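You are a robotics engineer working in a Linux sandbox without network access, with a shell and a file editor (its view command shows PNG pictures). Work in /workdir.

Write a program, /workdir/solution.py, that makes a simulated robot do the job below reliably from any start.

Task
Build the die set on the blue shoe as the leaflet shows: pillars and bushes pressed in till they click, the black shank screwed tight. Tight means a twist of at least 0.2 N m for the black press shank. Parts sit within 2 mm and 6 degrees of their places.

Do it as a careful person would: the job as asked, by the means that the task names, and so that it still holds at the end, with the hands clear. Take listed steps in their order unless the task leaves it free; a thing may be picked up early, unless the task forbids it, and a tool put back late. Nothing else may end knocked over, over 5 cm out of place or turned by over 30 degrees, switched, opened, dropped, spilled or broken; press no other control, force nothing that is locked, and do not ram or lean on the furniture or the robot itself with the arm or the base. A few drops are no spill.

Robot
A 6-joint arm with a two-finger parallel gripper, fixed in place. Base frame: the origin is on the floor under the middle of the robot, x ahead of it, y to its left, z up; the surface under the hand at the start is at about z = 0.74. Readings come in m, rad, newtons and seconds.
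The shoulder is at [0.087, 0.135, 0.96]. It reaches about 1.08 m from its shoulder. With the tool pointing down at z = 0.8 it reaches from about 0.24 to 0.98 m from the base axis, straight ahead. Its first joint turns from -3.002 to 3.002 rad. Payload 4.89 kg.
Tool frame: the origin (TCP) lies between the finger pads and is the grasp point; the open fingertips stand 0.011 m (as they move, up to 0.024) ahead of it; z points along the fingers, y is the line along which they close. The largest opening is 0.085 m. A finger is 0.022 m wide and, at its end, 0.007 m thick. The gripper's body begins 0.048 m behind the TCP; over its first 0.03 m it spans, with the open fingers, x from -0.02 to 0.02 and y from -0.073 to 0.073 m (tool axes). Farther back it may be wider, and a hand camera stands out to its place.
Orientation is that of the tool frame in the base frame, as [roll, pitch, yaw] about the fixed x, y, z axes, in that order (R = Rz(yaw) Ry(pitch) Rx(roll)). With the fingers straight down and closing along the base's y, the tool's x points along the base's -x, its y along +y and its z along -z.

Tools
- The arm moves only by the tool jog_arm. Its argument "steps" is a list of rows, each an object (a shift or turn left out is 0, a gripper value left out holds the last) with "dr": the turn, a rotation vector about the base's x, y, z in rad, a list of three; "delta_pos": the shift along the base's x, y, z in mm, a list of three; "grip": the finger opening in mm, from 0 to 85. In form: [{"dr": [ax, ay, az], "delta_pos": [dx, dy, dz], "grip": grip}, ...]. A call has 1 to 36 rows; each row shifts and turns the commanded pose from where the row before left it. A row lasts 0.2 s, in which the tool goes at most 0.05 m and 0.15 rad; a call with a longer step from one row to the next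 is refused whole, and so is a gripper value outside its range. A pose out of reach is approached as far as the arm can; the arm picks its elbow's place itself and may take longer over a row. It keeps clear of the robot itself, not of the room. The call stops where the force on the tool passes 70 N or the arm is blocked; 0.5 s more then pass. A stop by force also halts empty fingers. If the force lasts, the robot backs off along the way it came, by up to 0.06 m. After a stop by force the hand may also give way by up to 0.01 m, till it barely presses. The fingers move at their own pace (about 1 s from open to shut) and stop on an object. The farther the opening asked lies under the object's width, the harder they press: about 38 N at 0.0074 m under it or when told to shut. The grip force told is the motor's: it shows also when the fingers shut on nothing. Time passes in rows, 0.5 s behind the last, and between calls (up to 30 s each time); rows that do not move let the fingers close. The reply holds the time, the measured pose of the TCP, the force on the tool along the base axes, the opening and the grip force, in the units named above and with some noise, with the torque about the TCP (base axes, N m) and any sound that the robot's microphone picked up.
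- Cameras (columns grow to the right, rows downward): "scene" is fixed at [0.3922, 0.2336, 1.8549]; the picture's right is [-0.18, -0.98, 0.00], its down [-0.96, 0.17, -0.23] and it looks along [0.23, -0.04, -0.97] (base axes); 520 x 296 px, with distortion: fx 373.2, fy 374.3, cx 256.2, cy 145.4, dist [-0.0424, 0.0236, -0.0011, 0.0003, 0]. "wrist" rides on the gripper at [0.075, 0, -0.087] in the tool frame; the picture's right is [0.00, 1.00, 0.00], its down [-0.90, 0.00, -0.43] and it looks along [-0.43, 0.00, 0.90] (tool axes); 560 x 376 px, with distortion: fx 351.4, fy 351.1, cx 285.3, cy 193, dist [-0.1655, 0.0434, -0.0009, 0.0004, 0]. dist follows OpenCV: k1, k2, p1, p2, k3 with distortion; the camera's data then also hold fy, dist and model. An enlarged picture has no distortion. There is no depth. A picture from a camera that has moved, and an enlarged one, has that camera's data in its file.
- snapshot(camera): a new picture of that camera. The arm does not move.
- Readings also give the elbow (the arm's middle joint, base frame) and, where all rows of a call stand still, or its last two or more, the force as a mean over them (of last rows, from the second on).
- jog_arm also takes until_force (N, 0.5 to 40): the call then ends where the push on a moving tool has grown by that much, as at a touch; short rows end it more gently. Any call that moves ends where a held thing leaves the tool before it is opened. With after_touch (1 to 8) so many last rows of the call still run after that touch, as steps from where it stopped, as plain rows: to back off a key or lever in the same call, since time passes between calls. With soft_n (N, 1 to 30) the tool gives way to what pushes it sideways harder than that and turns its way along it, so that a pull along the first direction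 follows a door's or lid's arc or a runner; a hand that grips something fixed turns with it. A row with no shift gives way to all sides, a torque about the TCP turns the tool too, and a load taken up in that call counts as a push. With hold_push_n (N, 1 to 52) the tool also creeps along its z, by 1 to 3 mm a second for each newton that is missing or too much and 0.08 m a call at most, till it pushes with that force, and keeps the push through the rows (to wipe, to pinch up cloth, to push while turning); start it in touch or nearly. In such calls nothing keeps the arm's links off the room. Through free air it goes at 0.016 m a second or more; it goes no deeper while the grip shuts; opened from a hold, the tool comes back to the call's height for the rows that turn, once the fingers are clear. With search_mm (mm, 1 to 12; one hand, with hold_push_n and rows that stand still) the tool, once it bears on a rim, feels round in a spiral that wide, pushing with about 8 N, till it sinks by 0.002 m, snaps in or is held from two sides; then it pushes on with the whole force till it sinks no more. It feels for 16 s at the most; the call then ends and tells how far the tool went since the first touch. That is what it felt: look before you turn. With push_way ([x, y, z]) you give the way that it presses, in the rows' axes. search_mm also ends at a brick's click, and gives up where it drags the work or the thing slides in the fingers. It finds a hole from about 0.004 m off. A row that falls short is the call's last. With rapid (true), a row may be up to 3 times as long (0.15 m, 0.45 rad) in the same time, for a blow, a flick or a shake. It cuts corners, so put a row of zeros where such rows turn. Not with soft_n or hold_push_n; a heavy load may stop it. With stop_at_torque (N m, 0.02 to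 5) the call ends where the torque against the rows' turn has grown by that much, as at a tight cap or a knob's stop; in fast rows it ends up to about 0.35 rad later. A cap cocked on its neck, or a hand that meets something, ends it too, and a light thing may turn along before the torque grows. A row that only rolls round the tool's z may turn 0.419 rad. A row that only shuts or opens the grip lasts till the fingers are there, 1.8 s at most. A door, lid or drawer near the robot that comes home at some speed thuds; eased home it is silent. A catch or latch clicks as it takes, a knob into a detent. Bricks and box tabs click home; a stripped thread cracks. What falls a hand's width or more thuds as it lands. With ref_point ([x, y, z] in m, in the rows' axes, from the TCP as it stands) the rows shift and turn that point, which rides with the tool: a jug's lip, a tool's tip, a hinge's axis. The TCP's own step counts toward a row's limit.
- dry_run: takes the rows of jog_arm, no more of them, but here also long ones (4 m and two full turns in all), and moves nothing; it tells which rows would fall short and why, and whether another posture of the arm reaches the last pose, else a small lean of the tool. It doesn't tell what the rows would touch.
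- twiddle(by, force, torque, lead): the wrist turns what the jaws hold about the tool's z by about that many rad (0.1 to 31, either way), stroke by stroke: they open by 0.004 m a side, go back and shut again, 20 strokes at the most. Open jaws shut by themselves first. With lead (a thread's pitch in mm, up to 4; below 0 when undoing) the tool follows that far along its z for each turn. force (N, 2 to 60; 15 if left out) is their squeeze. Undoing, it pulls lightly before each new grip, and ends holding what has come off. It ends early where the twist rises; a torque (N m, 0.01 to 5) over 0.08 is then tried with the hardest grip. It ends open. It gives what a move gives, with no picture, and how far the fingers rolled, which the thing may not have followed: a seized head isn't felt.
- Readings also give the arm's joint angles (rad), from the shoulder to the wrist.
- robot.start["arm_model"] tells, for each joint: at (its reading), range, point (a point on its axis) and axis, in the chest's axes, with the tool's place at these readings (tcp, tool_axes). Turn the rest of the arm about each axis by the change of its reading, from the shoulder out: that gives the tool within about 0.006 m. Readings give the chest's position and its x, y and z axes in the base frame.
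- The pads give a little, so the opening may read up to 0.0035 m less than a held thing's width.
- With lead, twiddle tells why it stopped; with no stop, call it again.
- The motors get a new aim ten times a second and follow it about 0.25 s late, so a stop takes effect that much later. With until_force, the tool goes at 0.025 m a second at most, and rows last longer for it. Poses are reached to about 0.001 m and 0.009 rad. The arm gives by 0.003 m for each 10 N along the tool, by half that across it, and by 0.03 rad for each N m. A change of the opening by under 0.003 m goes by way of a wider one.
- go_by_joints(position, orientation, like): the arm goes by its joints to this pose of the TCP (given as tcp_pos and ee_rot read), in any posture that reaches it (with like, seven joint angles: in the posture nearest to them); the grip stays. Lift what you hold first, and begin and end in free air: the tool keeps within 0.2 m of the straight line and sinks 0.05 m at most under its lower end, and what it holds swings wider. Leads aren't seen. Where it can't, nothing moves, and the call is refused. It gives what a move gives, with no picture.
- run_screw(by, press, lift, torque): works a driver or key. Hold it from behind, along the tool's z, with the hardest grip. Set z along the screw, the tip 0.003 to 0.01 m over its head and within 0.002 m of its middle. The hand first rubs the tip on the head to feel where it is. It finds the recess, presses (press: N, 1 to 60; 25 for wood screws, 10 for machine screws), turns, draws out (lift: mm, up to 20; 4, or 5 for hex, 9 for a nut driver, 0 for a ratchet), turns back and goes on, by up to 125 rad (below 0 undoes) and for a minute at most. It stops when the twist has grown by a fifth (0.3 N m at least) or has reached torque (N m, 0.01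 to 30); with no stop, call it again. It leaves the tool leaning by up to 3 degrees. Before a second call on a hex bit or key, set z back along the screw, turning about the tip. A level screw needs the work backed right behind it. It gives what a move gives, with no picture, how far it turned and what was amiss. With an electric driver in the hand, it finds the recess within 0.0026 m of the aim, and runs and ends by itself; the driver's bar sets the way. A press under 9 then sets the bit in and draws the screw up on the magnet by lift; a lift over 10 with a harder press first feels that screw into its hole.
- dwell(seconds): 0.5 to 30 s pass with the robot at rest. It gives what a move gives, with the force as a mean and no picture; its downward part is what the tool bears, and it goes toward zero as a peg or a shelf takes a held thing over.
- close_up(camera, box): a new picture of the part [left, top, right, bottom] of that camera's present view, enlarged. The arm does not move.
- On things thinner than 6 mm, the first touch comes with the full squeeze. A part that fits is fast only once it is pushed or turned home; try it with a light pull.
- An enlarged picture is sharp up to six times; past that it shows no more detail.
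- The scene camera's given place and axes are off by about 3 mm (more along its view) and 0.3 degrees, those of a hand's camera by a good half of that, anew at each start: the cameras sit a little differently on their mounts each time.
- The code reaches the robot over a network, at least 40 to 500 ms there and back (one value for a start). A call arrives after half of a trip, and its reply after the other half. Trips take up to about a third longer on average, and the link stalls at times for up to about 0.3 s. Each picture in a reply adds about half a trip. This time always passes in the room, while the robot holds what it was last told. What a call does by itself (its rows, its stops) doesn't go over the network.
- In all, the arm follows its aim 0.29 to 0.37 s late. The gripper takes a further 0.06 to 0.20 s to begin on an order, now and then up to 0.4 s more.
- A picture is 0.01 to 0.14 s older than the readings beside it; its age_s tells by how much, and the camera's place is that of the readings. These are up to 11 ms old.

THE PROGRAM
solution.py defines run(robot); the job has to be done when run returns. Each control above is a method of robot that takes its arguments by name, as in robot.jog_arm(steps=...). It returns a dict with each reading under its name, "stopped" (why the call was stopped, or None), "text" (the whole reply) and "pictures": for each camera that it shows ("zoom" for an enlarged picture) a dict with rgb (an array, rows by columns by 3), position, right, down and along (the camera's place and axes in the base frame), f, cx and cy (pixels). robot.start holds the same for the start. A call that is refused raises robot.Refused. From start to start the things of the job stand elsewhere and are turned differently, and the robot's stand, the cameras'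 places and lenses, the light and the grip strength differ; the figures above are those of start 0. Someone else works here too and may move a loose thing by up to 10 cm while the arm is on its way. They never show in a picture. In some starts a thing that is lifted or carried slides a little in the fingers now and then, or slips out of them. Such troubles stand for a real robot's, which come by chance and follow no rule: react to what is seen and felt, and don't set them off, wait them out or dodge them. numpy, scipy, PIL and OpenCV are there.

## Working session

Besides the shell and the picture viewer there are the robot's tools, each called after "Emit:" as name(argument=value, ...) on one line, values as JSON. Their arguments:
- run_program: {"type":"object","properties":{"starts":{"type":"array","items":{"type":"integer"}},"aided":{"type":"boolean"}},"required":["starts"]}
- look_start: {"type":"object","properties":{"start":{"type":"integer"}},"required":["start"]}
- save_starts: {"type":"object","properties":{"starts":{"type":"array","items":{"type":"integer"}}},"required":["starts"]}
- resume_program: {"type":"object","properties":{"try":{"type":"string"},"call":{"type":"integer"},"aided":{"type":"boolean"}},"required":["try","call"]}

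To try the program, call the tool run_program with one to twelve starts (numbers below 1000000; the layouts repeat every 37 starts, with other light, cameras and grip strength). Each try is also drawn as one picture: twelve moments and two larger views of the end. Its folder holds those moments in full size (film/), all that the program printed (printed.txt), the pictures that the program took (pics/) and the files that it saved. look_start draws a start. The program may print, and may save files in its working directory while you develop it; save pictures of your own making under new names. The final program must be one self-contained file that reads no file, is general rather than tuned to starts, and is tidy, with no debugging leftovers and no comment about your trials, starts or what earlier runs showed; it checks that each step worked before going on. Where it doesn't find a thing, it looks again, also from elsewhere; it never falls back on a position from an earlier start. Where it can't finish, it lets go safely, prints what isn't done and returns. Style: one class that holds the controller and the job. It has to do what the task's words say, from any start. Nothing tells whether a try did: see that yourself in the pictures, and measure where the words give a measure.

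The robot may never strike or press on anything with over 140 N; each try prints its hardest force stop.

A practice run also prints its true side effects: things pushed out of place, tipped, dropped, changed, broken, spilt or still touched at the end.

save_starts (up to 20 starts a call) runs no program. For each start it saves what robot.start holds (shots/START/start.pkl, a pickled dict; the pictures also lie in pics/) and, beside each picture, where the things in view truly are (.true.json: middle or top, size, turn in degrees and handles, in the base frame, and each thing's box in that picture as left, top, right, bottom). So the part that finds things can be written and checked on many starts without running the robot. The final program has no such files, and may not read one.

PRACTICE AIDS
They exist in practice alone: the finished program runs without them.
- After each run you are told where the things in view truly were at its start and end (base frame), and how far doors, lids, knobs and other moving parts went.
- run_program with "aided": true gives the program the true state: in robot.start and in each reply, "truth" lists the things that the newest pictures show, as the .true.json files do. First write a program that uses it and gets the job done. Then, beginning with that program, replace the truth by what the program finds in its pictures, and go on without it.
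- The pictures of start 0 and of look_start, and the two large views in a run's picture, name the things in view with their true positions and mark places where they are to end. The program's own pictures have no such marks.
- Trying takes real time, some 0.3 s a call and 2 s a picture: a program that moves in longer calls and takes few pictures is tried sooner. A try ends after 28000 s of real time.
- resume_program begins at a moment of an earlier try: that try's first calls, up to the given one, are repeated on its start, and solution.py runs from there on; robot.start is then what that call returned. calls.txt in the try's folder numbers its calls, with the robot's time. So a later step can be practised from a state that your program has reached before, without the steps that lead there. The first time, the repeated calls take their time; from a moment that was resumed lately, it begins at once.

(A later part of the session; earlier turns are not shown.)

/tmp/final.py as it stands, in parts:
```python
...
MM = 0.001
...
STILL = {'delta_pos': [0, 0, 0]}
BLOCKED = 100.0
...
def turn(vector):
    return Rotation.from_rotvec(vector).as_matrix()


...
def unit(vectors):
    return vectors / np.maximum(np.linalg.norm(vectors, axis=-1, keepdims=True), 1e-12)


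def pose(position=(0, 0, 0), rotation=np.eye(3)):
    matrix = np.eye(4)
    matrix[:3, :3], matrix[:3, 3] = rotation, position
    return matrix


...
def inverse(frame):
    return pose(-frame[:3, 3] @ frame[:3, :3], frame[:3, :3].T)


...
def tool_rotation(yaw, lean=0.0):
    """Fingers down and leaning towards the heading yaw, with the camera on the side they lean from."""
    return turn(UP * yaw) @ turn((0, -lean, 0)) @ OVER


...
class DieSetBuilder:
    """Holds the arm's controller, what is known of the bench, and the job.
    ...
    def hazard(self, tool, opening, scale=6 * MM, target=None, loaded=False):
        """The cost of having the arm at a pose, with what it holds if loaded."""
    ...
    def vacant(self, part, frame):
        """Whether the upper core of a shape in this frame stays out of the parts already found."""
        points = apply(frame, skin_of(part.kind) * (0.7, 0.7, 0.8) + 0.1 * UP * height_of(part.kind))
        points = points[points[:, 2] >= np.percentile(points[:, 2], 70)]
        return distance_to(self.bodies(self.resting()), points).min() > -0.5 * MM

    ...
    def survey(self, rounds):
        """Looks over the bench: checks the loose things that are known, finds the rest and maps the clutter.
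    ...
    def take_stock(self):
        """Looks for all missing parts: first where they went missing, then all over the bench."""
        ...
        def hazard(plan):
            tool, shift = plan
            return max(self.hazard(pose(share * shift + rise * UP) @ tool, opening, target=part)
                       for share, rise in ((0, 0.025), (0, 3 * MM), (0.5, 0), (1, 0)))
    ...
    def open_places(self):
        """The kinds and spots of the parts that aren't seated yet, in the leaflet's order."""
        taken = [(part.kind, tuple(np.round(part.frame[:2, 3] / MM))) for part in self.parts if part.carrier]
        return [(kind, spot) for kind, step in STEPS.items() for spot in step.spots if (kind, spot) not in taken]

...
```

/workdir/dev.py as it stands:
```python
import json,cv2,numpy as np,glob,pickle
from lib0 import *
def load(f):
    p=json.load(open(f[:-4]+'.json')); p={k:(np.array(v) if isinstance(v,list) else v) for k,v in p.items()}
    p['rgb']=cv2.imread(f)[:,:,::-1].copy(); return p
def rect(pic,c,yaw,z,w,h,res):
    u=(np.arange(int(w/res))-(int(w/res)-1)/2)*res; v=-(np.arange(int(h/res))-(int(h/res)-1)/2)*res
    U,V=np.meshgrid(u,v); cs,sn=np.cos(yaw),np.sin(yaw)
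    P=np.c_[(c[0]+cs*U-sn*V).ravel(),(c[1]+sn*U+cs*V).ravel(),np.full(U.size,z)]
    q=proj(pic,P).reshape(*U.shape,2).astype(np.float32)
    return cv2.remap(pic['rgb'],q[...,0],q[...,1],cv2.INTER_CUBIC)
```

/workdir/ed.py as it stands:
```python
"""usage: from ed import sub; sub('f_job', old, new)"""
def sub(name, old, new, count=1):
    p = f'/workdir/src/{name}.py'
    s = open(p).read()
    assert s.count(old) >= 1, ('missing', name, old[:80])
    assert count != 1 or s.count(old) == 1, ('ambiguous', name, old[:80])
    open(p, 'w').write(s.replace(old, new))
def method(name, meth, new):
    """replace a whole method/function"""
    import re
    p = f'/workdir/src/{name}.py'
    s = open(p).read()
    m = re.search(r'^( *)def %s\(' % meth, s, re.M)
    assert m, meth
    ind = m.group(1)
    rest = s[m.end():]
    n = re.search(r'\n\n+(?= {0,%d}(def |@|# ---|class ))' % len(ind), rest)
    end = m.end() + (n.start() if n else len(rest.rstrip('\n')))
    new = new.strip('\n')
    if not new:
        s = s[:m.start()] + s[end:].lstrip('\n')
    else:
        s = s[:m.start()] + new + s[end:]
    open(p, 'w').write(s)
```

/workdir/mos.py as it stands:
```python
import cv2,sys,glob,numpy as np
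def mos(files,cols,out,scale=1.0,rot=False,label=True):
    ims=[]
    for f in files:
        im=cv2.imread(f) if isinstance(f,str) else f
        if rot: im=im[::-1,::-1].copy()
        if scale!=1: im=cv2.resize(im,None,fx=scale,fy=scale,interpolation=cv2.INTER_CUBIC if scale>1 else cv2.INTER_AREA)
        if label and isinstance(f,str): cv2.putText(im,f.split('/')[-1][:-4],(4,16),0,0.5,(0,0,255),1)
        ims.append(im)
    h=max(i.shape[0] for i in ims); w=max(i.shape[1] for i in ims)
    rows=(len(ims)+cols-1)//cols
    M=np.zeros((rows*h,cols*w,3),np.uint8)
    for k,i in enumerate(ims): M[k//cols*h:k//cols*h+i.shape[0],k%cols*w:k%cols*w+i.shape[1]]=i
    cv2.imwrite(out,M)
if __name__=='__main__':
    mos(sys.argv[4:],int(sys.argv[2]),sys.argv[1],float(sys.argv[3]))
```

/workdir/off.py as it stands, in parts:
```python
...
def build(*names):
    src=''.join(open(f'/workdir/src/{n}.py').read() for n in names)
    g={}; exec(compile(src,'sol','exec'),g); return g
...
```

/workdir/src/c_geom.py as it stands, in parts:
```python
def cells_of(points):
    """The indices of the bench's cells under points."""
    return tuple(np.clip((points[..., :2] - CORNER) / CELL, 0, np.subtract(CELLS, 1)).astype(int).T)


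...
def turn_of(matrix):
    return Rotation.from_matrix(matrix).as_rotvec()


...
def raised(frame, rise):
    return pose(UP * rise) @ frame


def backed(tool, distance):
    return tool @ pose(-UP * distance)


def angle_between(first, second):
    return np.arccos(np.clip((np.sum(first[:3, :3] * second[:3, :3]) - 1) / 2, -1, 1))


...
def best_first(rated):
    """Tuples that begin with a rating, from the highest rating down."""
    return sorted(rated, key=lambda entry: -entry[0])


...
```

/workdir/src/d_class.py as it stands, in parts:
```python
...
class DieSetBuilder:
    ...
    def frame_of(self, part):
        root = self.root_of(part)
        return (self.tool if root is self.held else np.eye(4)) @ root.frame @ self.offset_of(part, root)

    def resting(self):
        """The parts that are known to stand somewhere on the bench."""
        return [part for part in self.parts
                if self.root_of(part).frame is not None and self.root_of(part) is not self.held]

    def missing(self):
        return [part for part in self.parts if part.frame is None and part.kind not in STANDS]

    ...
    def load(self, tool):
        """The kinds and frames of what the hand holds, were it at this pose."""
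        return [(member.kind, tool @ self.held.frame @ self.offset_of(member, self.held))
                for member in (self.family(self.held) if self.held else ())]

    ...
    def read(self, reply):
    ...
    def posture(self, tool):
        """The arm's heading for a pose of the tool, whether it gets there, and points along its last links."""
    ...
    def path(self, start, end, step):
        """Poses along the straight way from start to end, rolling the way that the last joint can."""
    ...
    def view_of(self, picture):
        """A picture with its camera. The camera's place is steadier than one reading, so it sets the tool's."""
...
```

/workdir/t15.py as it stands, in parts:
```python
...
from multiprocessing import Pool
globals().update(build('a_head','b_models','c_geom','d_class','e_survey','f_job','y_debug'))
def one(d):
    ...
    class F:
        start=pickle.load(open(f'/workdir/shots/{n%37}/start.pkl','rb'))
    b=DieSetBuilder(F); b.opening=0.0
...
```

```bash
cd /workdir; cat > cams.py <<'E'
import json,glob,os,sys
def cams(d):
    calls=[(int(l.split()[0]),float(l.split()[1]),l.split()[3]) for l in open(d+'/calls.txt')]
    fs=sorted([f for f in glob.glob(d+'/pics/*.json') if not os.path.basename(f).startswith('000')],key=lambda f:int(os.path.basename(f).split('_')[0]))
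    shots=[c for c in calls if c[2] in('snapshot','close_up')]
    assert len(fs)==len(shots),(len(fs),len(shots))
    return [(c,f,json.load(open(f))) for c,f in zip(shots,fs)]
if __name__=='__main__':
    for c,f,j in cams(sys.argv[1]):
        if int(sys.argv[2])<=c[0]<=int(sys.argv[3]): print(c[0],c[1],os.path.basename(f)[:-5],[round(x,3) for x in j['position']],[round(x,2) for x in j['along']],[round(x,2) for x in j['right']])
E
python3 cams.py runs/046_start21 244 300; python3 cams.py runs/046_start21 340 430 | awk 'NR%1==0' | cut -c1-70; sed -n 244,300p runs/046_start21/calls.txt | tr '\n' ';'
```

```text
253 437.2 290_zoom [0.64, 0.009, 0.976] [-0.21, 0.37, -0.9] [-0.87, -0.5, -0.0]
255 447.4 292_zoom [0.713, -0.733, 0.951] [0.0, 0.05, -1.0] [-1.0, -0.01, -0.0]
257 450.6 294_zoom [0.695, -0.732, 0.958] [0.05, 0.11, -0.99] [-0.93, 0.36, -0.0]
260 454.8 298_zoom [0.699, -0.717, 1.005] [0.05, 0.11, -0.99] [-0.93, 0.36, -0.0]
262 458.8 300_zoom [0.636, -0.696, 1.14] [-0.05, 0.11, -0.99] [-0.89, -0.45, -0.01]
264 464.2 302_wrist [0.626, -0.629, 1.165] [-0.09, 0.11, -0.99] [-0.88, -0.48, 0.03]
266 467.1 304_wrist [0.602, -0.78, 1.165] [-0.02, 0.14, -0.99] [-1.0, 0.08, 0.03]
268 469.2 306_wrist [0.601, -0.781, 1.165] [-0.01, 0.14, -0.99] [-1.0, 0.08, 0.03]
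270 471.2 308_wrist [0.6, -0.783, 1.164] [-0.01, 0.14, -0.99] [-1.0, 0.08, 0.03]
272 473.2 310_wrist [0.599, -0.784, 1.164] [-0.01, 0.14, -0.99] [-1.0, 0.08, 0.03]
274 475.3 312_wrist [0.604, -0.783, 1.164] [-0.01, 0.13, -0.99] [-1.0, 0.08, 0.02]
276 478.4 315_wrist [0.62, -0.593, 1.165] [-0.05, 0.12, -0.99] [-0.95, -0.31, 0.02]
278 481.5 317_wrist [0.621, -0.41, 1.164] [-0.06, 0.12, -0.99] [-0.95, -0.31, 0.02]
280 484.5 319_wrist [0.621, -0.224, 1.164] [-0.06, 0.12, -0.99] [-0.95, -0.31, 0.02]
282 487.7 321_wrist [0.646, -0.017, 1.163] [-0.12, 0.05, -0.99] [-0.49, -0.87, 0.02]
284 490.3 323_wrist [0.764, -0.029, 1.164] [-0.01, 0.15, -0.99] [-0.49, -0.87, -0.13]
286 493.6 325_wrist [0.733, -0.225, 1.165] [0.09, 0.12, -0.99] [-0.94, -0.32, -0.13]
288 496.7 327_wrist [0.735, -0.41, 1.166] [0.09, 0.12, -0.99] [-0.94, -0.32, -0.13]
290 499.8 329_wrist [0.732, -0.596, 1.166] [0.09, 0.12, -0.99] [-0.94, -0.32, -0.13]
292 502.8 331_wrist [0.659, -0.741, 1.163] [0.13, 0.07, -0.99] [-0.99, 0.08, -0.13]
294 517.6 334_zoom [0.268, -0.286, 0.985] [-0.09, -0.2, -0.97] [0.61, 0.76, -0.22]
296 521.4 336_zoom [0.227, -0.324, 1.092] [0.14, 0.07, -0.99] [-0.11, 0.99, 0.06]
298 528.7 338_zoom [0.473, -0.117, 1.075] [-0.01, 0.14, -0.99] [-0.61, -0.79, -0.11]
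300 531.8 340_zoom [0.402, -0.132, 1.074] [0.1, 0.1, -0.99] [-0.99, -0.13, -0.11]
340 613.1 383_wrist [0.468, 0.312, 1.285] [-0.21, -0.19, -0.96] [-0.59
342 616.1 385_wrist [0.608, 0.304, 1.285] [-0.17, -0.11, -0.98] [-0.6,
344 619.3 387_wrist [0.596, 0.102, 1.288] [-0.2, 0.03, -0.98] [-0.97, 
346 622.1 389_wrist [0.587, -0.079, 1.288] [-0.18, 0.08, -0.98] [-0.98
348 625.0 391_wrist [0.586, -0.256, 1.288] [-0.18, 0.08, -0.98] [-0.98
350 628.0 393_wrist [0.56, -0.425, 1.287] [-0.16, 0.11, -0.98] [-0.95,
352 630.9 395_wrist [0.47, -0.55, 1.286] [-0.11, 0.17, -0.98] [-0.76, 
354 648.0 398_zoom [0.353, 0.244, 1.197] [0.01, 0.32, -0.95] [-0.35, -
356 650.3 400_zoom [0.353, 0.238, 1.215] [0.02, 0.3, -0.95] [-0.37, -0
358 664.6 402_zoom [0.327, 0.199, 1.207] [0.19, 0.51, -0.84] [-0.29, -
360 667.2 404_zoom [0.362, 0.19, 1.233] [-0.05, 0.54, -0.84] [0.08, -0
363 675.4 407_zoom [0.34, 0.254, 1.145] [0.05, 0.31, -0.95] [-0.03, -0
379 702.2 424_zoom [0.52, 0.512, 0.901] [-0.07, 0.67, -0.74] [-0.99, -
382 708.1 427_wrist [0.48, 0.222, 1.111] [0.28, 0.26, -0.92] [-0.67, 0
384 711.4 429_wrist [0.462, 0.085, 1.112] [0.38, 0.0, -0.92] [-0.0, 1.
386 714.4 431_wrist [0.46, -0.099, 1.109] [0.38, 0.0, -0.92] [-0.0, 1.
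388 717.4 433_wrist [0.459, -0.283, 1.112] [0.38, 0.0, -0.92] [-0.0, 1
390 720.5 436_wrist [0.465, -0.441, 1.112] [0.35, -0.15, -0.92] [0.4, 
392 723.3 438_wrist [0.599, -0.438, 1.104] [0.43, -0.19, -0.88] [0.4, 
394 726.3 440_wrist [0.591, -0.285, 1.105] [0.47, -0.0, -0.88] [0.0, 1
396 729.4 442_wrist [0.591, -0.1, 1.104] [0.47, -0.0, -0.88] [0.0, 1.0
398 732.5 444_wrist [0.592, 0.087, 1.103] [0.47, -0.0, -0.88] [0.0, 1.
400 735.7 446_wrist [0.611, 0.216, 1.102] [0.35, 0.32, -0.88] [-0.67, 
402 738.4 448_wrist [0.734, 0.209, 1.089] [0.45, 0.41, -0.8] [-0.67, 0
404 741.6 450_wrist [0.71, 0.086, 1.091] [0.6, 0.0, -0.8] [-0.0, 1.0, 
406 744.6 452_wrist [0.708, -0.099, 1.09] [0.6, 0.0, -0.8] [-0.0, 1.0,
408 747.8 454_wrist [0.711, -0.284, 1.091] [0.6, 0.0, -0.8] [-0.0, 1.0
410 750.6 456_wrist [0.66, -0.395, 1.091] [0.55, -0.24, -0.8] [0.4, 0.
412 766.1 459_zoom [0.884, 0.396, 0.861] [0.77, -0.4, -0.5] [0.47, 0.8
414 769.2 461_zoom [0.872, 0.275, 0.859] [0.83, 0.25, -0.5] [-0.29, 0.
416 779.3 463_zoom [0.178, 0.491, 0.859] [0.84, 0.19, -0.5] [-0.22, 0.
418 782.5 465_zoom [0.249, 0.392, 0.859] [0.47, 0.73, -0.5] [-0.84, 0.
420 789.5 467_zoom [0.288, 0.315, 0.929] [0.29, 0.31, -0.9] [-0.73, 0.
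422 792.6 469_zoom [0.268, 0.361, 0.929] [0.43, 0.01, -0.9] [-0.04, 1.
424 799.7 471_wrist [0.466, 0.281, 1.117] [0.16, 0.24, -0.96] [-0.84, 
426 803.0 473_wrist [0.439, 0.141, 1.118] [0.28, 0.06, -0.96] [-0.23, 
428 805.8 475_wrist [0.441, -0.019, 1.12] [0.29, -0.0, -0.96] [0.0, 1.
430 808.6 478_wrist [0.438, -0.196, 1.119] [0.29, -0.0, -0.96] [0.0, 1
244 421.6 s jog_arm;245 423.2 s jog_arm;246 424.6 s jog_arm;247 425.8 s jog_arm;248 428.1 s jog_arm;249 430.8 s jog_arm;250 433.4 s jog_arm;251 435.2 s jog_arm;252 436.8 s jog_arm;253 437.2 s close_up;254 447.0 s jog_arm;255 447.4 s close_up;256 450.2 s jog_arm;257 450.6 s close_up;258 453.0 s jog_arm;259 454.4 s jog_arm;260 454.8 s close_up;261 458.4 s jog_arm;262 458.8 s close_up;263 463.8 s jog_arm;264 464.2 s snapshot;265 466.8 s jog_arm;266 467.1 s snapshot;267 468.8 s jog_arm;268 469.2 s snapshot;269 470.8 s jog_arm;270 471.2 s snapshot;271 472.8 s jog_arm;272 473.2 s snapshot;273 474.9 s jog_arm;274 475.3 s snapshot;275 478.0 s jog_arm;276 478.4 s snapshot;277 481.1 s jog_arm;278 481.5 s snapshot;279 484.1 s jog_arm;280 484.5 s snapshot;281 487.3 s jog_arm;282 487.7 s snapshot;283 489.9 s jog_arm;284 490.3 s snapshot;285 493.2 s jog_arm;286 493.6 s snapshot;287 496.3 s jog_arm;288 496.7 s snapshot;289 499.4 s jog_arm;290 499.8 s snapshot;291 502.4 s jog_arm;292 502.8 s snapshot;293 517.2 s jog_arm;294 517.6 s close_up;295 521.0 s jog_arm;296 521.4 s close_up;297 528.3 s jog_arm;298 528.7 s close_up;299 531.4 s jog_arm;300 531.8 s close_up;
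```

```bash
cd /workdir; cat > solution.py <<'E'
def run(robot):
    def show(tag, r):
        print(tag, 'stopped=', r.get('stopped'), '\n', '\n'.join(l for l in r['text'].split('\n') if not l.startswith(('chest', 'moment', 'grip', 'opening', 'elbow'))))
    show('start', robot.start)
    print(list(robot.start))
    show('still', robot.jog_arm(steps=[{'delta_pos': [0, 0, 0]}] * 3))
    show('up', robot.jog_arm(steps=[{'delta_pos': [0, 0, 40]}] * 2))
    show('out', robot.jog_arm(steps=[{'delta_pos': [20, -30, 0]}] * 10 + [{'delta_pos': [0, 40, 0]}] * 3))
    show('back', robot.jog_arm(steps=[{'delta_pos': [0, 40, 0]}] * 2))
    show('back', robot.jog_arm(steps=[{'delta_pos': [0, 40, 0]}] * 2))
E
python3 mos.py v/a.png 3 0.75 runs/046_start21/pics/{292,294,298,300}_zoom.png runs/046_start21/pics/{302,304}_wrist.png runs/046_start21/pics/{459,463,465}_zoom.png
```

```text
(no output)
```

Emit:
resume_program(try="046_start21", call=254)

```text
start 21: the program ran to its end; ended at 455 s after 5 calls; force stops 0; side effects: none; picture: runs/047_start21/film.png
truly, at the start (base frame, m): blue die shoe middle [0.604, 0.09, 0.751], turned -97.0 degrees; steel dowel middle [0.837, 0.189, 0.772], turned -95.0 degrees; black die plate middle [0.755, -0.037, 0.747], turned 124.0 degrees; brass stripper plate middle [0.696, 0.342, 0.746], turned 106.0 degrees; aluminium top shoe middle [0.494, -0.121, 0.749], turned -80.0 degrees; green die spring middle [0.564, 0.384, 0.765], turned 89.0 degrees; headed punch middle [0.69, 0.136, 0.765], turned 16.0 degrees; round die insert middle [0.614, -0.351, 0.747], turned -101.0 degrees; green die spring middle [0.447, 0.139, 0.765], turned 159.0 degrees; headed punch middle [0.535, -0.411, 0.765], turned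 42.0 degrees; guide pillar middle [0.845, 0.28, 0.806], turned -95.0 degrees; guide pillar middle [0.841, 0.235, 0.806], turned -95.0 degrees; bronze guide bush middle [0.787, -0.355, 0.753], turned 38.0 degrees; bronze guide bush middle [0.699, -0.45, 0.753], turned -115.0 degrees; black press shank middle [0.661, -0.076, 0.766], turned 10.0 degrees
truly, at the end (base frame, m): blue die shoe middle [0.604, 0.091, 0.751], turned -97.0 degrees; black die plate middle [0.604, 0.091, 0.769], turned 83.0 degrees; brass stripper plate middle [0.696, 0.342, 0.746], turned 106.0 degrees; headed punch middle [0.535, -0.411, 0.765], turned 42.0 degrees; guide pillar middle [0.612, 0.156, 0.8], turned -97.0 degrees; guide pillar middle [0.596, 0.025, 0.8], turned -132.0 degrees; bronze guide bush middle [0.699, -0.45, 0.753], turned -115.0 degrees; black press shank middle [0.661, -0.076, 0.766], turned 10.0 degrees; brass cage middle [0.717, -0.55, 0.752], turned -90.0 degrees; inner ring middle [0.627, -0.535, 0.756], turned -90.0 degrees; outer ring middle [0.647, -0.635, 0.754], turned -90.0 degrees; leaflet middle [0.99, -0.8, 0.873], turned -90.0 degrees; short beech block middle [0.717, -0.195, 0.754], turned -90.0 degrees
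start stopped= None 
 clock: 447.0
tcp_pos: [0.7131, -0.6978, 0.8411]
ee_rot: [-3.141, -0.4, -1.566]
force: [-0.1, 0.1, -0.2]
joint angles: [-0.897, 1.218, 0.0, 0.545, 2.082, 1.813, -2.513]
joints allow a turn about the tool's z of: [5.585, -0.524]
['stopped', 'text', 'clock', 'tcp_pos', 'ee_rot', 'force', 'moment', 'opening', 'grip_force', 'joint angles', 'elbow', "joints allow a turn about the tool's z of", 'chest position', 'chest axes', 'pictures', 'arm_model']
still stopped= None 
 clock: 448.6
tcp_pos: [0.7131, -0.6977, 0.841]
ee_rot: [-3.141, -0.4, -1.566]
force: [-0.3, -0.3, -0.7]
mean force: [-0.11, 0.01, 0.24]
joint angles: [-0.897, 1.218, 0.0, 0.545, 2.082, 1.813, -2.513]
joints allow a turn about the tool's z of: [5.585, -0.524]
up stopped= None 
 clock: 450.0
tcp_pos: [0.7112, -0.6974, 0.9203]
ee_rot: [-3.14, -0.4, -1.566]
force: [0.2, -0.7, 0.3]
joint angles: [-0.899, 1.164, 0.0, 0.447, 1.934, 1.813, -2.515]
joints allow a turn about the tool's z of: [5.585, -0.524]
out stopped= None 
 clock: 451.5
tcp_pos: [0.723, -0.7163, 0.919]
ee_rot: [-3.138, -0.402, -1.566]
force: [1.4, -0.1, 0.2]
joint angles: [-0.902, 1.377, 0.0, 0.019, 1.723, 1.812, -2.52]
out of reach, approached as far as the arm can: row 1 (row 1: joint 3 at its end (1 is at the shoulder); short by 0.014 m and 0.0 rad)
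joints allow a turn about the tool's z of: [5.585, -0.524]
back stopped= None 
 clock: 453.1
tcp_pos: [0.7249, -0.6366, 0.9192]
ee_rot: [-3.138, -0.405, -1.566]
force: [0.7, 0.9, 0.1]
joint angles: [-0.841, 1.031, 0.0, 0.714, 2.058, 1.831, -2.461]
joints allow a turn about the tool's z of: [5.411, -0.524]
back stopped= None 
 clock: 454.5
tcp_pos: [0.723, -0.5571, 0.9214]
ee_rot: [-3.137, -0.405, -1.566]
force: [0.0, -0.5, -0.5]
joint angles: [-0.777, 0.874, 0.0, 1.004, 2.175, 1.85, -2.396]
joints allow a turn about the tool's z of: [5.411, -0.524]
```

View /workdir/v/a.png

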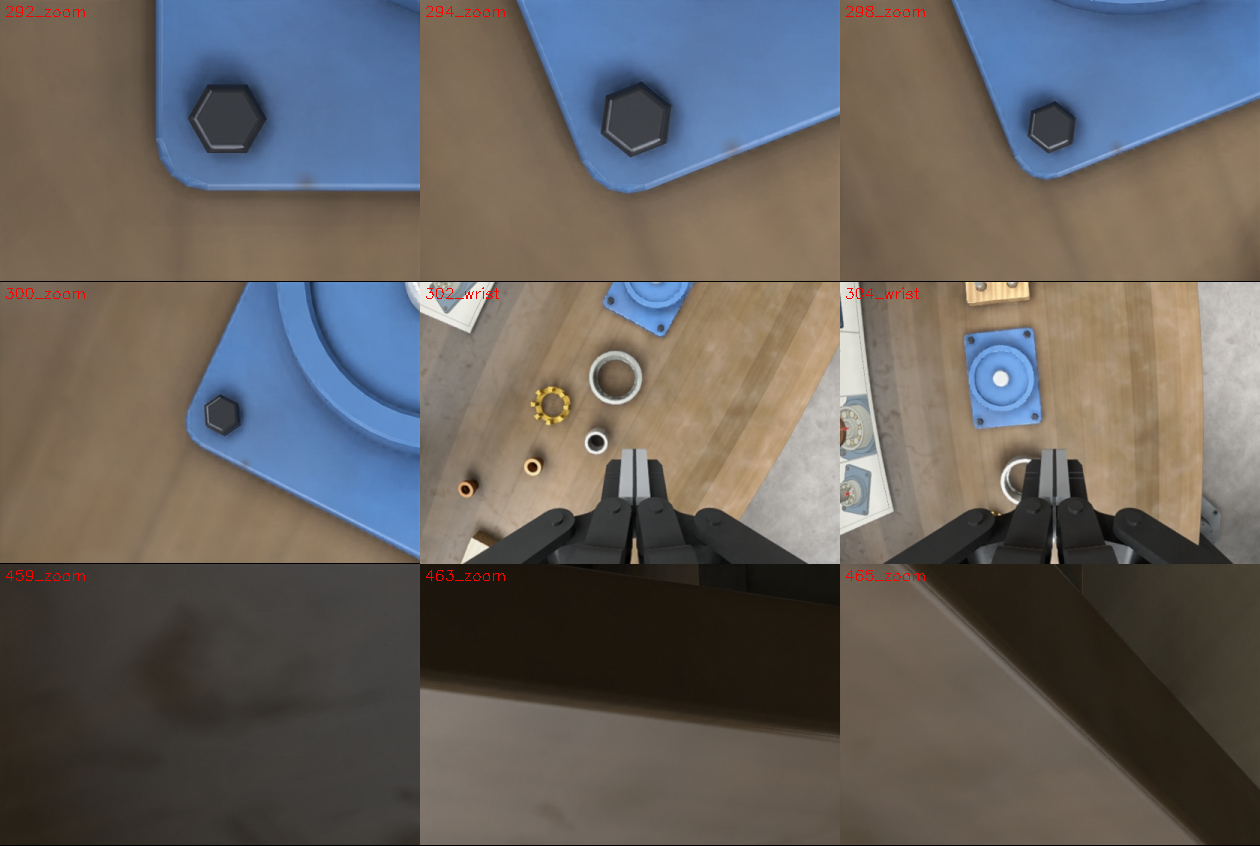

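```bash
cd /workdir; cp old/sol_046_final.py solution.py; python3 cams.py runs/046_start21 363 660 | grep zoom | cut -c1-75; python3 - <<'E'
from cams import cams
import glob,numpy as np
ref=None
for d in sorted(glob.glob('runs/04[3-6]_start*')):
    try: C=cams(d)
    except Exception as e: print(d,'?',e); continue
    P=np.array([j['position'] for c,f,j in C[:18]])
    if ref is None: ref=P
    print(d[5:],'%.0f'%(1000*np.abs(P-ref).max()),end='; ')
E
grep -l "out of reach" runs/*/log.txt | head -20; grep -h "out of reach" runs/*/log.txt | cut -c1-260 | head
```

```text
363 675.4 407_zoom [0.34, 0.254, 1.145] [0.05, 0.31, -0.95] [-0.03, -0.95, 
379 702.2 424_zoom [0.52, 0.512, 0.901] [-0.07, 0.67, -0.74] [-0.99, -0.1, 
412 766.1 459_zoom [0.884, 0.396, 0.861] [0.77, -0.4, -0.5] [0.47, 0.89, 0.
414 769.2 461_zoom [0.872, 0.275, 0.859] [0.83, 0.25, -0.5] [-0.29, 0.96, -
416 779.3 463_zoom [0.178, 0.491, 0.859] [0.84, 0.19, -0.5] [-0.22, 0.98, 0
418 782.5 465_zoom [0.249, 0.392, 0.859] [0.47, 0.73, -0.5] [-0.84, 0.54, 0
420 789.5 467_zoom [0.288, 0.315, 0.929] [0.29, 0.31, -0.9] [-0.73, 0.68, -
422 792.6 469_zoom [0.268, 0.361, 0.929] [0.43, 0.01, -0.9] [-0.04, 1.0, -0
463 874.4 512_zoom [0.719, -0.584, 0.945] [-0.01, -0.67, -0.74] [1.0, -0.01
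465 879.1 514_zoom [0.534, -0.731, 0.993] [0.67, -0.01, -0.74] [0.01, 1.0, 
467 889.8 516_zoom [0.609, 0.393, 0.933] [0.41, -0.12, -0.9] [0.27, 0.96, -
469 892.9 518_zoom [0.64, 0.432, 0.934] [0.21, -0.37, -0.9] [0.87, 0.49, -0
502 960.1 553_zoom [0.359, -0.616, 0.929] [0.42, -0.09, -0.9] [0.19, 0.98, 
504 963.1 555_zoom [0.387, -0.574, 0.928] [0.24, -0.36, -0.9] [0.83, 0.56, 
507 981.6 558_zoom [0.358, -0.65, 0.929] [0.42, -0.09, -0.9] [0.22, 0.98, 0
509 984.6 560_zoom [0.367, -0.7, 0.927] [0.36, 0.23, -0.9] [-0.54, 0.84, 0.
511 994.0 562_zoom [0.73, -0.588, 0.859] [0.67, -0.54, -0.5] [0.62, 0.78, -
513 997.0 564_zoom [0.832, -0.483, 0.893] [0.1, -0.86, -0.5] [0.99, 0.11, -
520 1019.7 572_zoom [0.568, 0.054, 0.952] [0.25, 0.35, -0.9] [-0.82, 0.57, 
522 1023.1 574_zoom [0.544, 0.094, 0.952] [0.42, 0.08, -0.9] [-0.17, 0.99, 
561 1096.2 614_zoom [0.641, 0.402, 0.933] [0.4, -0.12, -0.91] [0.28, 0.96, 
563 1099.3 616_zoom [0.672, 0.439, 0.935] [0.2, -0.37, -0.91] [0.87, 0.48, 
565 1107.7 618_zoom [0.549, 0.114, 0.949] [0.33, -0.26, -0.91] [0.61, 0.79,
567 1111.0 620_zoom [0.537, 0.067, 0.949] [0.42, 0.05, -0.91] [-0.13, 0.99,
599 1175.2 653_zoom [0.893, 0.369, 0.932] [0.14, -0.4, -0.91] [0.95, 0.32, 
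601 1178.2 655_zoom [0.942, 0.367, 0.93] [-0.19, -0.38, -0.91] [0.9, -0.44,
603 1184.8 658_zoom [0.745, 0.37, 0.936] [-0.15, -0.39, -0.91] [0.93, -0.37
605 1187.9 660_zoom [0.696, 0.368, 0.936] [0.17, -0.38, -0.91] [0.92, 0.4, 
607 1197.2 662_zoom [0.841, 0.394, 0.951] [0.61, 0.29, -0.74] [-0.43, 0.9, 
609 1200.7 664_zoom [0.924, 0.308, 0.86] [0.29, 0.81, -0.51] [-0.94, 0.34, 
611 1207.8 666_zoom [0.664, 0.24, 0.938] [0.15, 0.4, -0.91] [-0.93, 0.36, -
613 1210.9 668_zoom [0.629, 0.274, 0.937] [0.39, 0.17, -0.91] [-0.41, 0.91,
615 1221.0 670_zoom [0.844, -0.306, 0.93] [0.69, 0.52, -0.51] [-0.6, 0.8, -
617 1228.0 672_zoom [0.935, -0.005, 0.998] [0.4, -0.54, -0.74] [0.8, 0.6, -
619 1236.7 674_zoom [0.596, -0.291, 0.929] [0.11, -0.41, -0.91] [0.96, 0.27
621 1239.7 676_zoom [0.645, -0.295, 0.931] [-0.21, -0.37, -0.91] [0.87, -0.
623 1245.9 678_zoom [0.652, -0.288, 0.937] [-0.21, -0.36, -0.91] [0.87, -0.
626 1249.8 682_zoom [0.65, -0.287, 0.88] [-0.21, -0.36, -0.91] [0.87, -0.5,
631 1256.5 687_zoom [0.652, -0.285, 0.858] [-0.22, -0.37, -0.9] [0.87, -0.5
633 1259.3 689_zoom [0.653, -0.286, 0.889] [-0.22, -0.37, -0.9] [0.87, -0.5
635 1264.4 691_zoom [0.59, 0.164, 1.007] [0.06, -0.41, -0.91] [0.99, 0.15, 
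637 1267.5 693_zoom [0.594, 0.18, 0.916] [0.06, -0.41, -0.91] [0.99, 0.15, 
646 1279.9 702_zoom [0.594, 0.18, 0.887] [0.07, -0.42, -0.9] [0.99, 0.15, 0
660 1303.0 716_zoom [0.606, 0.179, 0.977] [-0.0, -0.43, -0.9] [1.0, -0.01, 
043_start74 0; 043_start75 3; 043_start76 3; 043_start78 5; 043_start80 4; 043_start81 4; 043_start83 6; 043_start84 4; 043_start85 4; 043_start88 5; 043_start90 3; 043_start91 5; 044_start111 4; 044_start113 7; 044_start115 5; 044_start117 5; 044_start119 6; 044_start121 4; 044_start123 4; 044_start125 5; 045_start111 4; 045_start121 3; 045_start125 5; 046_start20 7; 046_start21 6; 046_start22 3; 046_start23 4; 046_start24 5; 046_start25 4; 046_start26 4; 046_start27 4; 046_start28 5; 046_start29 4; 
```

```bash
cd /workdir; cat off.py; sed -n 286,420p src/d_class.py; ls shots | tr '\n' ' '
```

```text
import json,glob,pickle,sys,time
from dev import load
from mos import mos
def build(*names):
    src=''.join(open(f'/workdir/src/{n}.py').read() for n in names)
    g={}; exec(compile(src,'sol','exec'),g); return g
class Fake:
    def __init__(s,i): s.start=pickle.load(open(f'/workdir/shots/{i%37}/start.pkl','rb'))
NAMES={'blue die shoe': 'shoe', 'steel dowel': 'dowel', 'black die plate': 'die', 'brass stripper plate': 'stripper', 'aluminium top shoe': 'top', 'round die insert': 'insert', 'green die spring': 'spring', 'headed punch': 'punch', 'guide pillar': 'pillar', 'bronze guide bush': 'bush','black press shank':'shank','short beech block':'block','drilled beech block':'rack'}
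            pixels = np.clip(pixels, 0, size)
            share = np.clip((np.ptp(pixels, axis=0) / size).max(), 1 / 5, 1)
            corner = np.clip((pixels.min(0) + pixels.max(0) - share * size) / 2, 0, (1 - share) * size)
            if share < 0.9:
                box = [*corner.tolist(), *(corner + share * size).tolist()]
                return self.view_of(self.robot.close_up(camera='wrist', box=box)['pictures']['zoom'])
        return self.view_of(self.robot.snapshot(camera='wrist')['pictures']['wrist'])

    def sights(self, views, part, members=None):
        """Each member of a part's family in each view, with its place on the part and what may hide it."""
        family, found = self.family(part), []
        present = self.resting() + family * (part is self.held)
        for view, member in product(views, members or family):
            others = self.bodies([other for other in present if other is not member])
            found.append(Record(view=view, kind=member.kind, offset=self.offset_of(member, part),
                                others=others + view.load * (part is not self.held)))
        return found

    def outline(self, sight, frame):
        """The edges that a sight should show: on the shape, in the picture, and their normals there."""
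        view = sight.view
        eye = self.camera(view)[:3, 3]
        scale = np.linalg.norm(eye - apply(frame, UP * height_of(sight.kind))) / view.focal[0]
        local, tangents = edges(sight.kind, apply(inverse(frame), eye), max(4 * scale, 0.8 * MM), scale < 0.42 * MM)
        points = apply(frame, local)
        pixels = self.project(view, points)
        shown = (pixels > 3).all(1) & (pixels < view.size - 4).all(1)
        if shown.any():
            shown &= ~hidden(view.fingers, points, eye, 0.6 * MM)
        if shown.any() and sight.others:
            shown[shown] = view.known[tuple(np.rint(pixels[shown]).astype(int).T[::-1])] == 0
            shown &= ~hidden(sight.others, points + 1.5 * MM * unit(eye - points), eye, -0.3 * MM)
        along = unit(self.project(view, apply(frame, local + 1e-4 * tangents)) - pixels)
        return Record(local=local[shown], pixels=pixels[shown], normals=along[shown, ::-1] * (-1, 1), scale=scale)

    def points_shown(self, sights, frame):
        return sum(len(self.outline(sight, frame @ sight.offset).local) for sight in sights)

    def edges_near(self, view, outline, reach):
        """Offsets and strengths of the picture's edges along the normals of an outline."""
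        steps = np.arange(-reach - 1.5, reach + 1.6, 0.5)
        if 'smooth' not in view.cache:
            view.cache['smooth'] = cv2.GaussianBlur(view.image, (0, 0), 0.6)
        profile = 0
        for side in (-1.5, 0, 1.5):
            spots = outline.pixels + side * outline.normals[:, ::-1] * (1, -1)
            spots = (spots[:, None] + steps[:, None] * outline.normals[:, None]).astype(np.float32)
            profile = profile + cv2.remap(view.cache['smooth'], spots, None, cv2.INTER_LINEAR,
                                          borderMode=cv2.BORDER_REPLICATE) / 3
        slope = np.sqrt(((profile[:, 2:] - profile[:, :-2]) ** 2).mean(2))
        before, here, after = slope[:, :-2], slope[:, 1:-1], slope[:, 2:]
        peak = (here >= before) & (here > after)
        offsets = steps[2:-2] + 0.25 * (before - after) / np.minimum(before - 2 * here + after, -1e-9) * peak
        return offsets, edge_strength(here) * peak

    def motions(self, sight, place, values, outline):
        """How the points of an outline move in the picture with each of the values that place a part."""
        return np.stack([self.project(sight.view, apply(place(values + axis * 1e-5) @ sight.offset, outline.local))
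                         - outline.pixels for axis in np.eye(len(values))], -1) / 1e-5

    def search(self, sights, place, values, spans, slack):
        """The values within spans for which place(values) puts the most edges where the pictures have them,
        and a score for them. Where a view marks edges as known, they don't count."""
        grids = [np.arange(-round(span / step), round(span / step) + 1) * step for span, step in spans]
        trials = np.stack(np.meshgrid(*grids, indexing='ij')).reshape(len(grids), -1).astype(np.float32)
        total = -1e-3 * np.linalg.norm(trials, axis=0)
        for sight in sights:
            view, outline = sight.view, self.outline(sight, place(values) @ sight.offset)
            pixels = float(np.clip(round(2 * slack / outline.scale) / 2, 1, 4))
            if pixels not in view.cache:
                strength, angle = thin_edges(view.image, 0.8)
                view.cache[pixels] = edge_channels(strength * (view.known == 0), angle, pixels)
            moves = self.motions(sight, place, values, outline).astype(np.float32)
            starts, channels = (outline.pixels[..., None] + 0.5).astype(np.float32), channel_of(outline.normals)
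            for chunk in np.array_split(np.arange(len(moves)), len(moves) * len(total) // 200000 + 1):
                spots = np.clip((starts[chunk] + moves[chunk] @ trials).astype(np.int32), 0, view.size[:, None] - 1)
                fits = view.cache[pixels][channels[chunk, None], spots[:, 1], spots[:, 0]]
                total += fits.sum(0) / 255 - 0.3 * len(chunk)
        return values + trials[:, total.argmax()], total.max()

    def polish(self, sights, place, values, spread, widths=(2.5, 1.5, 1.0, 0.8), fewest=30):
        """Refines values by least squares on the nearest edges. Gives them, and how well the edges match,
        less half of what chance would give; that is 0 unless the fewest points allowed are in sight."""
        first, prior, quality = values, np.diag(1 / np.square(spread)), 0.0
        for width in widths:
            rows = []
            for sight in sights:
                outline = self.outline(sight, place(values) @ sight.offset)
                if len(outline.local):
                    rows.append((*self.edges_near(sight.view, outline, max(np.ceil(2.5 * width), 8)),
                                 (self.motions(sight, place, values, outline) * outline.normals[..., None]).sum(1)))
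            if sum(len(row[0]) for row in rows) < fewest:
                return values, 0.0
            offsets, strengths, motions = (np.vstack(column) for column in zip(*rows))
            change = np.zeros(len(values))
            for _ in range(6):
                miss = offsets - (motions @ change)[:, None]
                weights = strengths * np.exp(-0.5 * (miss / width) ** 2)
                support = weights.sum(1) + 1e-9
                trust = 0.2 * support / (support + 0.15)
                change = np.linalg.solve(motions.T @ (motions * trust[:, None]) + prior, prior @ (first - values)
                                         + motions.T @ (trust * (weights * offsets).sum(1) / support))
            values = values + change
            before, here, after = ((strengths * np.exp(-0.5 * ((miss - shift) / 1.2) ** 2)).max(1).mean()
                                   for shift in (-5, 0, 5))
            quality = here - (before + after) / 4
        if sights[0].kind == 'spring':
            # Coils follow the model's outline only loosely, but their colour vouches for a match.
            quality *= np.interp(self.greenness(sights, place(values)), (0, 0.8), (0.5, 1.28))
        return values, quality

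    def greenness(self, sights, frame):
        """The share of green just inside the outline of a part in this frame."""
        colours = [np.zeros(3)]
        for sight in sights:
            inside = apply(frame, 0.85 * self.outline(sight, frame).local + 0.075 * height_of(sight.kind) * UP)
            columns, rows = np.clip(self.project(sight.view, inside).astype(int), 0, sight.view.size - 1).T
            colours.append(sight.view.image[rows, columns])
        red, green, blue = np.vstack(colours).T
        return np.mean(green - np.maximum(red, blue) > 0.1)

    def slider(self, part, frame):
        """Places a part by up to six values: shifts along x, y and z, and turns of its middle about z, y and x."""
        middle = middle_of(part.kind, frame)

        def place(values):
            values = np.concatenate([values, np.zeros(6 - len(values))])
            return pose(middle + values[:3], turn(values[:2:-1])) @ pose(-middle) @ frame
        return place

    def measure(self, part, views, play):
        """Measures a part that stands within play of where it is thought to be; gives its frame and quality."""
        frame, sights = self.frame_of(part), self.sights(views, part)
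        swing = (part.kind in PLATES or abs(frame[2, 2]) < 0.99) / max(radius_of(part.kind), height_of(part.kind) / 2)
        place, values = self.slider(part, frame), np.zeros(4)
0 1 10 11 12 13 14 15 16 17 18 19 2 3 4 5 6 7 8 9 
```

Emit:
save_starts(starts=[21])

```text
shots/21: start.pkl, pics/000_scene.true.json, pics/000_wrist.true.json
```

```bash
cd /workdir; cat > t16.py <<'E'
from off import *
from cams import cams
import os,sys,numpy as np,cv2
from multiprocessing import Pool
globals().update(build('a_head','b_models','c_geom','d_class','e_survey','f_job','y_debug'))
def make(d,first=0):
    n=int(d.split('start')[1])
    class F:
        start=pickle.load(open(f'/workdir/shots/{n%37}/start.pkl','rb'))
    class B(DieSetBuilder):
        def travel(s,*a,**k): pass
        def draw_map(s): pass
        def note(s,*w,quiet=False,**k):
            if w[0].strip() in('found','other') and w[3]>0.36: s.out.append((w[0].strip(),w[1],w[2].round(),round(float(w[3]),2),quiet))
        def look(s,*a,**k):
            f=s.files.pop(0); p=load(f[:-5]+'.png'); axes=np.c_[p['right'],p['down'],p['along']]
            s.tool=s.aim=pose(p['position'],axes)@inverse(s.mounting)
            return s.view_of(p)
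    B.out=[]
    b=B(F); b.opening=0.0; b.files=[f for c,f,j in cams(d)][first:]
    return b
def one(d):
    b=make(d)
    try: b.survey(0)
    except Exception as e: return d,repr(e),b.out
    return d,[p.kind for p in b.missing()],b.out
if __name__=='__main__':
    with Pool(2) as P:
        for d,m,out in P.imap(one,sys.argv[1:]):
            print(d,m)
            fq=[o for o in out if o[0]=='found' and not o[4]]
            print('   weakest found',[(o[1],tuple(o[2][:2]),o[3]) for o in sorted(fq,key=lambda o:o[3])[:3]])
            print('   inserts',[(tuple(o[2][:2]),o[3]) for o in out if o[1]=='insert'])
E
nproc; time python3 t16.py runs/046_start21 runs/043_start75 2>&1 | sed 's/np.float64//g'
```

```text
2
runs/046_start21 []
   weakest found [('insert', ((713.0), (-732.0)), 0.51), ('bush', ((786.0), (-354.0)), 0.56), ('pillar', ((840.0), (236.0)), 0.56)]
   inserts [(((606.0), (-52.0)), 0.56), (((713.0), (-732.0)), 0.51), (((614.0), (-350.0)), 0.5), (((620.0), (-734.0)), 0.45)]
runs/043_start75 []
   weakest found [('bush', ((916.0), (-489.0)), 0.55), ('punch', ((972.0), (-199.0)), 0.58), ('stripper', ((1013.0), (54.0)), 0.6)]
   inserts [(((801.0), (-180.0)), 0.62), (((819.0), (-300.0)), 0.61), (((1031.0), (85.0)), 0.45), (((991.0), (21.0)), 0.41)]
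real	0m33.199s
user	1m4.194s
sys	0m0.924s
```

```bash
cd /workdir; python3 - <<'E'
from ed import sub, method
method('d_class','jog','''
    def jog(self, rows, aim=None, **options):
        """Runs rows that lead to an aim, and tells whether all of them ran; a row that is out of reach ends the
        call without counting as a stop. Where the call may have moved the aim, it is taken from the readings."""
        reply = self.read(self.robot.jog_arm(steps=rows, **options))
        self.aim = self.aim if aim is None else aim
        astray = np.linalg.norm(self.aim[:3, 3] - self.tool[:3, 3]) > 0.025 or angle_between(self.aim, self.tool) > 0.12
        hindered = reply['stopped'] or 'out of reach' in reply['text'] or astray
        if hindered and not reply['stopped'] and 'hold_push_n' not in options: self.say('SHORT %s' % astray)  #D
        if not hindered and 'hold_push_n' not in options: self.note('lag', (self.aim[:3, 3] - self.tool[:3, 3]) / MM, angle_between(self.aim, self.tool), quiet=np.linalg.norm(self.aim[:3, 3] - self.tool[:3, 3]) < 0.008 and angle_between(self.aim, self.tool) < 0.04)  #D
        if hindered or 'hold_push_n' in options:
            self.aim = raised(self.tool, -self.force[2] * 0.3 * MM)
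        return not hindered
''')
method('d_class','glide','''
    def glide(self, *goals, step=0.045, grip=None, rest=0, **options):
        """Moves through the goals in straight lines and tells whether it got there unhindered."""
        poses = [self.aim]
        for goal in goals:
            poses += self.path(poses[-1], goal, step)
        rows = [{'delta_pos': ((end[:3, 3] - start[:3, 3]) / MM).tolist(),
                 'dr': turn_of(end[:3, :3] @ start[:3, :3].T).tolist()} for start, end in zip(poses, poses[1:])]
        rows += [STILL] * rest
        if grip is not None:
            rows[0] = dict(rows[0], grip=grip / MM)
        return all(self.jog(rows[k:k + 36], poses[:k + 37][-1], **options) for k in range(0, len(rows), 36))
''')
sub('d_class','''till hand and load are this high over the bench."""''','''till hand and load are this high over the bench,
        and drawn towards the robot if it would be out of reach there."""''')
sub('d_class','''        return raised(tool, rise) if straight else backed(tool, -rise / tool[2, 2])
''','''        tool = raised(tool, rise) if straight else backed(tool, -rise / tool[2, 2])
        nearer = (drawn_in(tool, distance) for distance in np.arange(0, 0.12, 0.01))
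        return next((near for near in nearer if self.posture(near).reached), tool)
''')
sub('d_class','''            inner = [pose((min(0.0, 0.78 - tool[0, 3]), 0, 0)) @ tool for tool in ends if inward]
            if (straight or max(map(tilt_of, ends)) > 0.1) and (not inward or max(tool[0, 3] for tool in ends) > 0.8):
''','''            beyond = [max(0.0, np.hypot(*tool[:2, 3]) - 0.78) for tool in ends]
            inner = list(map(drawn_in, ends, beyond)) * inward
            if (straight or max(map(tilt_of, ends)) > 0.1) and (not inward or max(beyond) > 0.02):
''')
sub('d_class','''        self.doubted = []
''','''        self.doubted = []
        self.runners_up = []
''')
sub('e_survey','''        """Whether a point lies in clutter that was there while all parts were accounted for."""
        return self.fixtures is not None and self.fixtures[cells_of(point)]
''','''        """Whether a point lies in clutter that was there while all parts were accounted for, and that didn't
        match a part nearly as well as what was taken for it."""
        return (self.fixtures is not None and self.fixtures[cells_of(point)]
                and all(np.linalg.norm(point - spot) > 0.01 for spot in self.runners_up))
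''')
sub('e_survey','''        for quality, frame, kind in best_first(options):
''','''        weakest = {}
        for quality, frame, kind in best_first(options):
''')
sub('e_survey','''            if part is not None and quality > least and self.vacant(part, frame):
                part.frame = frame
''','''            if part is not None and quality > least and self.vacant(part, frame):
                part.frame, weakest[kind] = frame, quality
            elif kind in weakest and quality > weakest[kind] - 0.1:
                self.runners_up.append(frame[:3, 3])
''')
sub('f_job','''        self.take_stock()
        self.front = min([0.6] + [self.frame_of(part)[0, 3] + 0.02 for part in self.resting()])
        setbacks = Counter()
        while self.open_places() or self.loosened:
            try:
''','''        setbacks = Counter()
        while self.open_places() or self.loosened:
            try:
                if not self.surveys:
                    self.take_stock()
                    self.front = min([0.6] + [self.frame_of(part)[0, 3] + 0.02 for part in self.resting()])
''')
E
grep -n "def backed" -B6 -A6 src/c_geom.py; grep -n "self.jog(" src/[d-f]*.py; grep -n "def unit" -A3 src/c_geom.py
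```

```text
32-
33-
34-def raised(frame, rise):
35-    return pose(UP * rise) @ frame
36-
37-
38:def backed(tool, distance):
39-    return tool @ pose(-UP * distance)
40-
41-
42-def angle_between(first, second):
43-    return np.arccos(np.clip((np.sum(first[:3, :3] * second[:3, :3]) - 1) / 2, -1, 1))
44-
src/d_class.py:171:        return all(self.jog(rows[k:k + 36], poses[:k + 37][-1], **options) for k in range(0, len(rows), 36))
src/d_class.py:174:        self.jog([{'grip': min(opening / MM, 85)}])
src/d_class.py:179:        self.jog(rows, hold_push_n=force, push_way=[0, 0, -1], **options)
src/f_job.py:358:        self.jog([STILL] * 4)
16:def unit(vectors):
17-    return vectors / np.maximum(np.linalg.norm(vectors, axis=-1, keepdims=True), 1e-12)
18-
19-
```

```bash
cd /workdir; python3 - <<'E'
from ed import sub
sub('c_geom','''def angle_between(first, second):''','''def drawn_in(tool, distance):
    """A pose shifted level towards the robot's base."""
    return pose(-distance * unit(tool[:3, 3] * (1, 1, 0))) @ tool


def angle_between(first, second):''')
E
./mkfinal /tmp/final.py; ./mk; cat > t17.py <<'E'
from off import *
import numpy as np
globals().update(build('a_head','b_models','c_geom','d_class','e_survey','f_job','y_debug'))
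class R(Fake):
    def jog_arm(s,steps,**o):
        for r in steps:
            t=s.t=pose(s.t[:3,3]+np.multiply(r['delta_pos'],MM),turn(np.array(r.get('dr',[0,0,0.])))@s.t[:3,:3])
            s.bad+=not b.posture(t).reached
        return dict(s.start,tcp_pos=s.t[:3,3],ee_rot=Rotation.from_matrix(s.t[:3,:3]).as_euler('xyz'),text='',stopped=None)
r=R(21); b=DieSetBuilder(r); b.note=lambda *a,**k:None; b.opening=0
rng=np.random.default_rng(0); n=bad=0
def rnd():
    while True:
        a=rng.uniform(-0.85,0.5); d=rng.uniform(0.85,1.08)
        t=pose((d*np.cos(a),d*np.sin(a),rng.uniform(0.77,0.92)),tool_rotation(a+rng.uniform(-2.4,2.4),rng.choice([0,0.3,0.6])))
        if b.posture(t).reached and b.hazard(t,0)<BLOCKED: return t
for k in range(120):
    r.t=b.aim=b.tool=rnd(); r.bad=0; g=rnd() if k%2 else pose((0.53,0.27,1.02),tool_rotation(0.7,0))
    b.travel(g); n+=1; bad+=r.bad>0
    assert np.allclose(r.t,g,atol=1e-6)
    if r.bad: print(k,r.bad,end='; ')
print(n,bad)
E
time python3 t17.py
```

```text
1903 /tmp/final.py
unused def __init__
attrs never read set()
undefined set()
self attrs undefined set()
1979 solution.py
120 0
real	0m2.718s
user	0m2.727s
sys	0m0.104s
```

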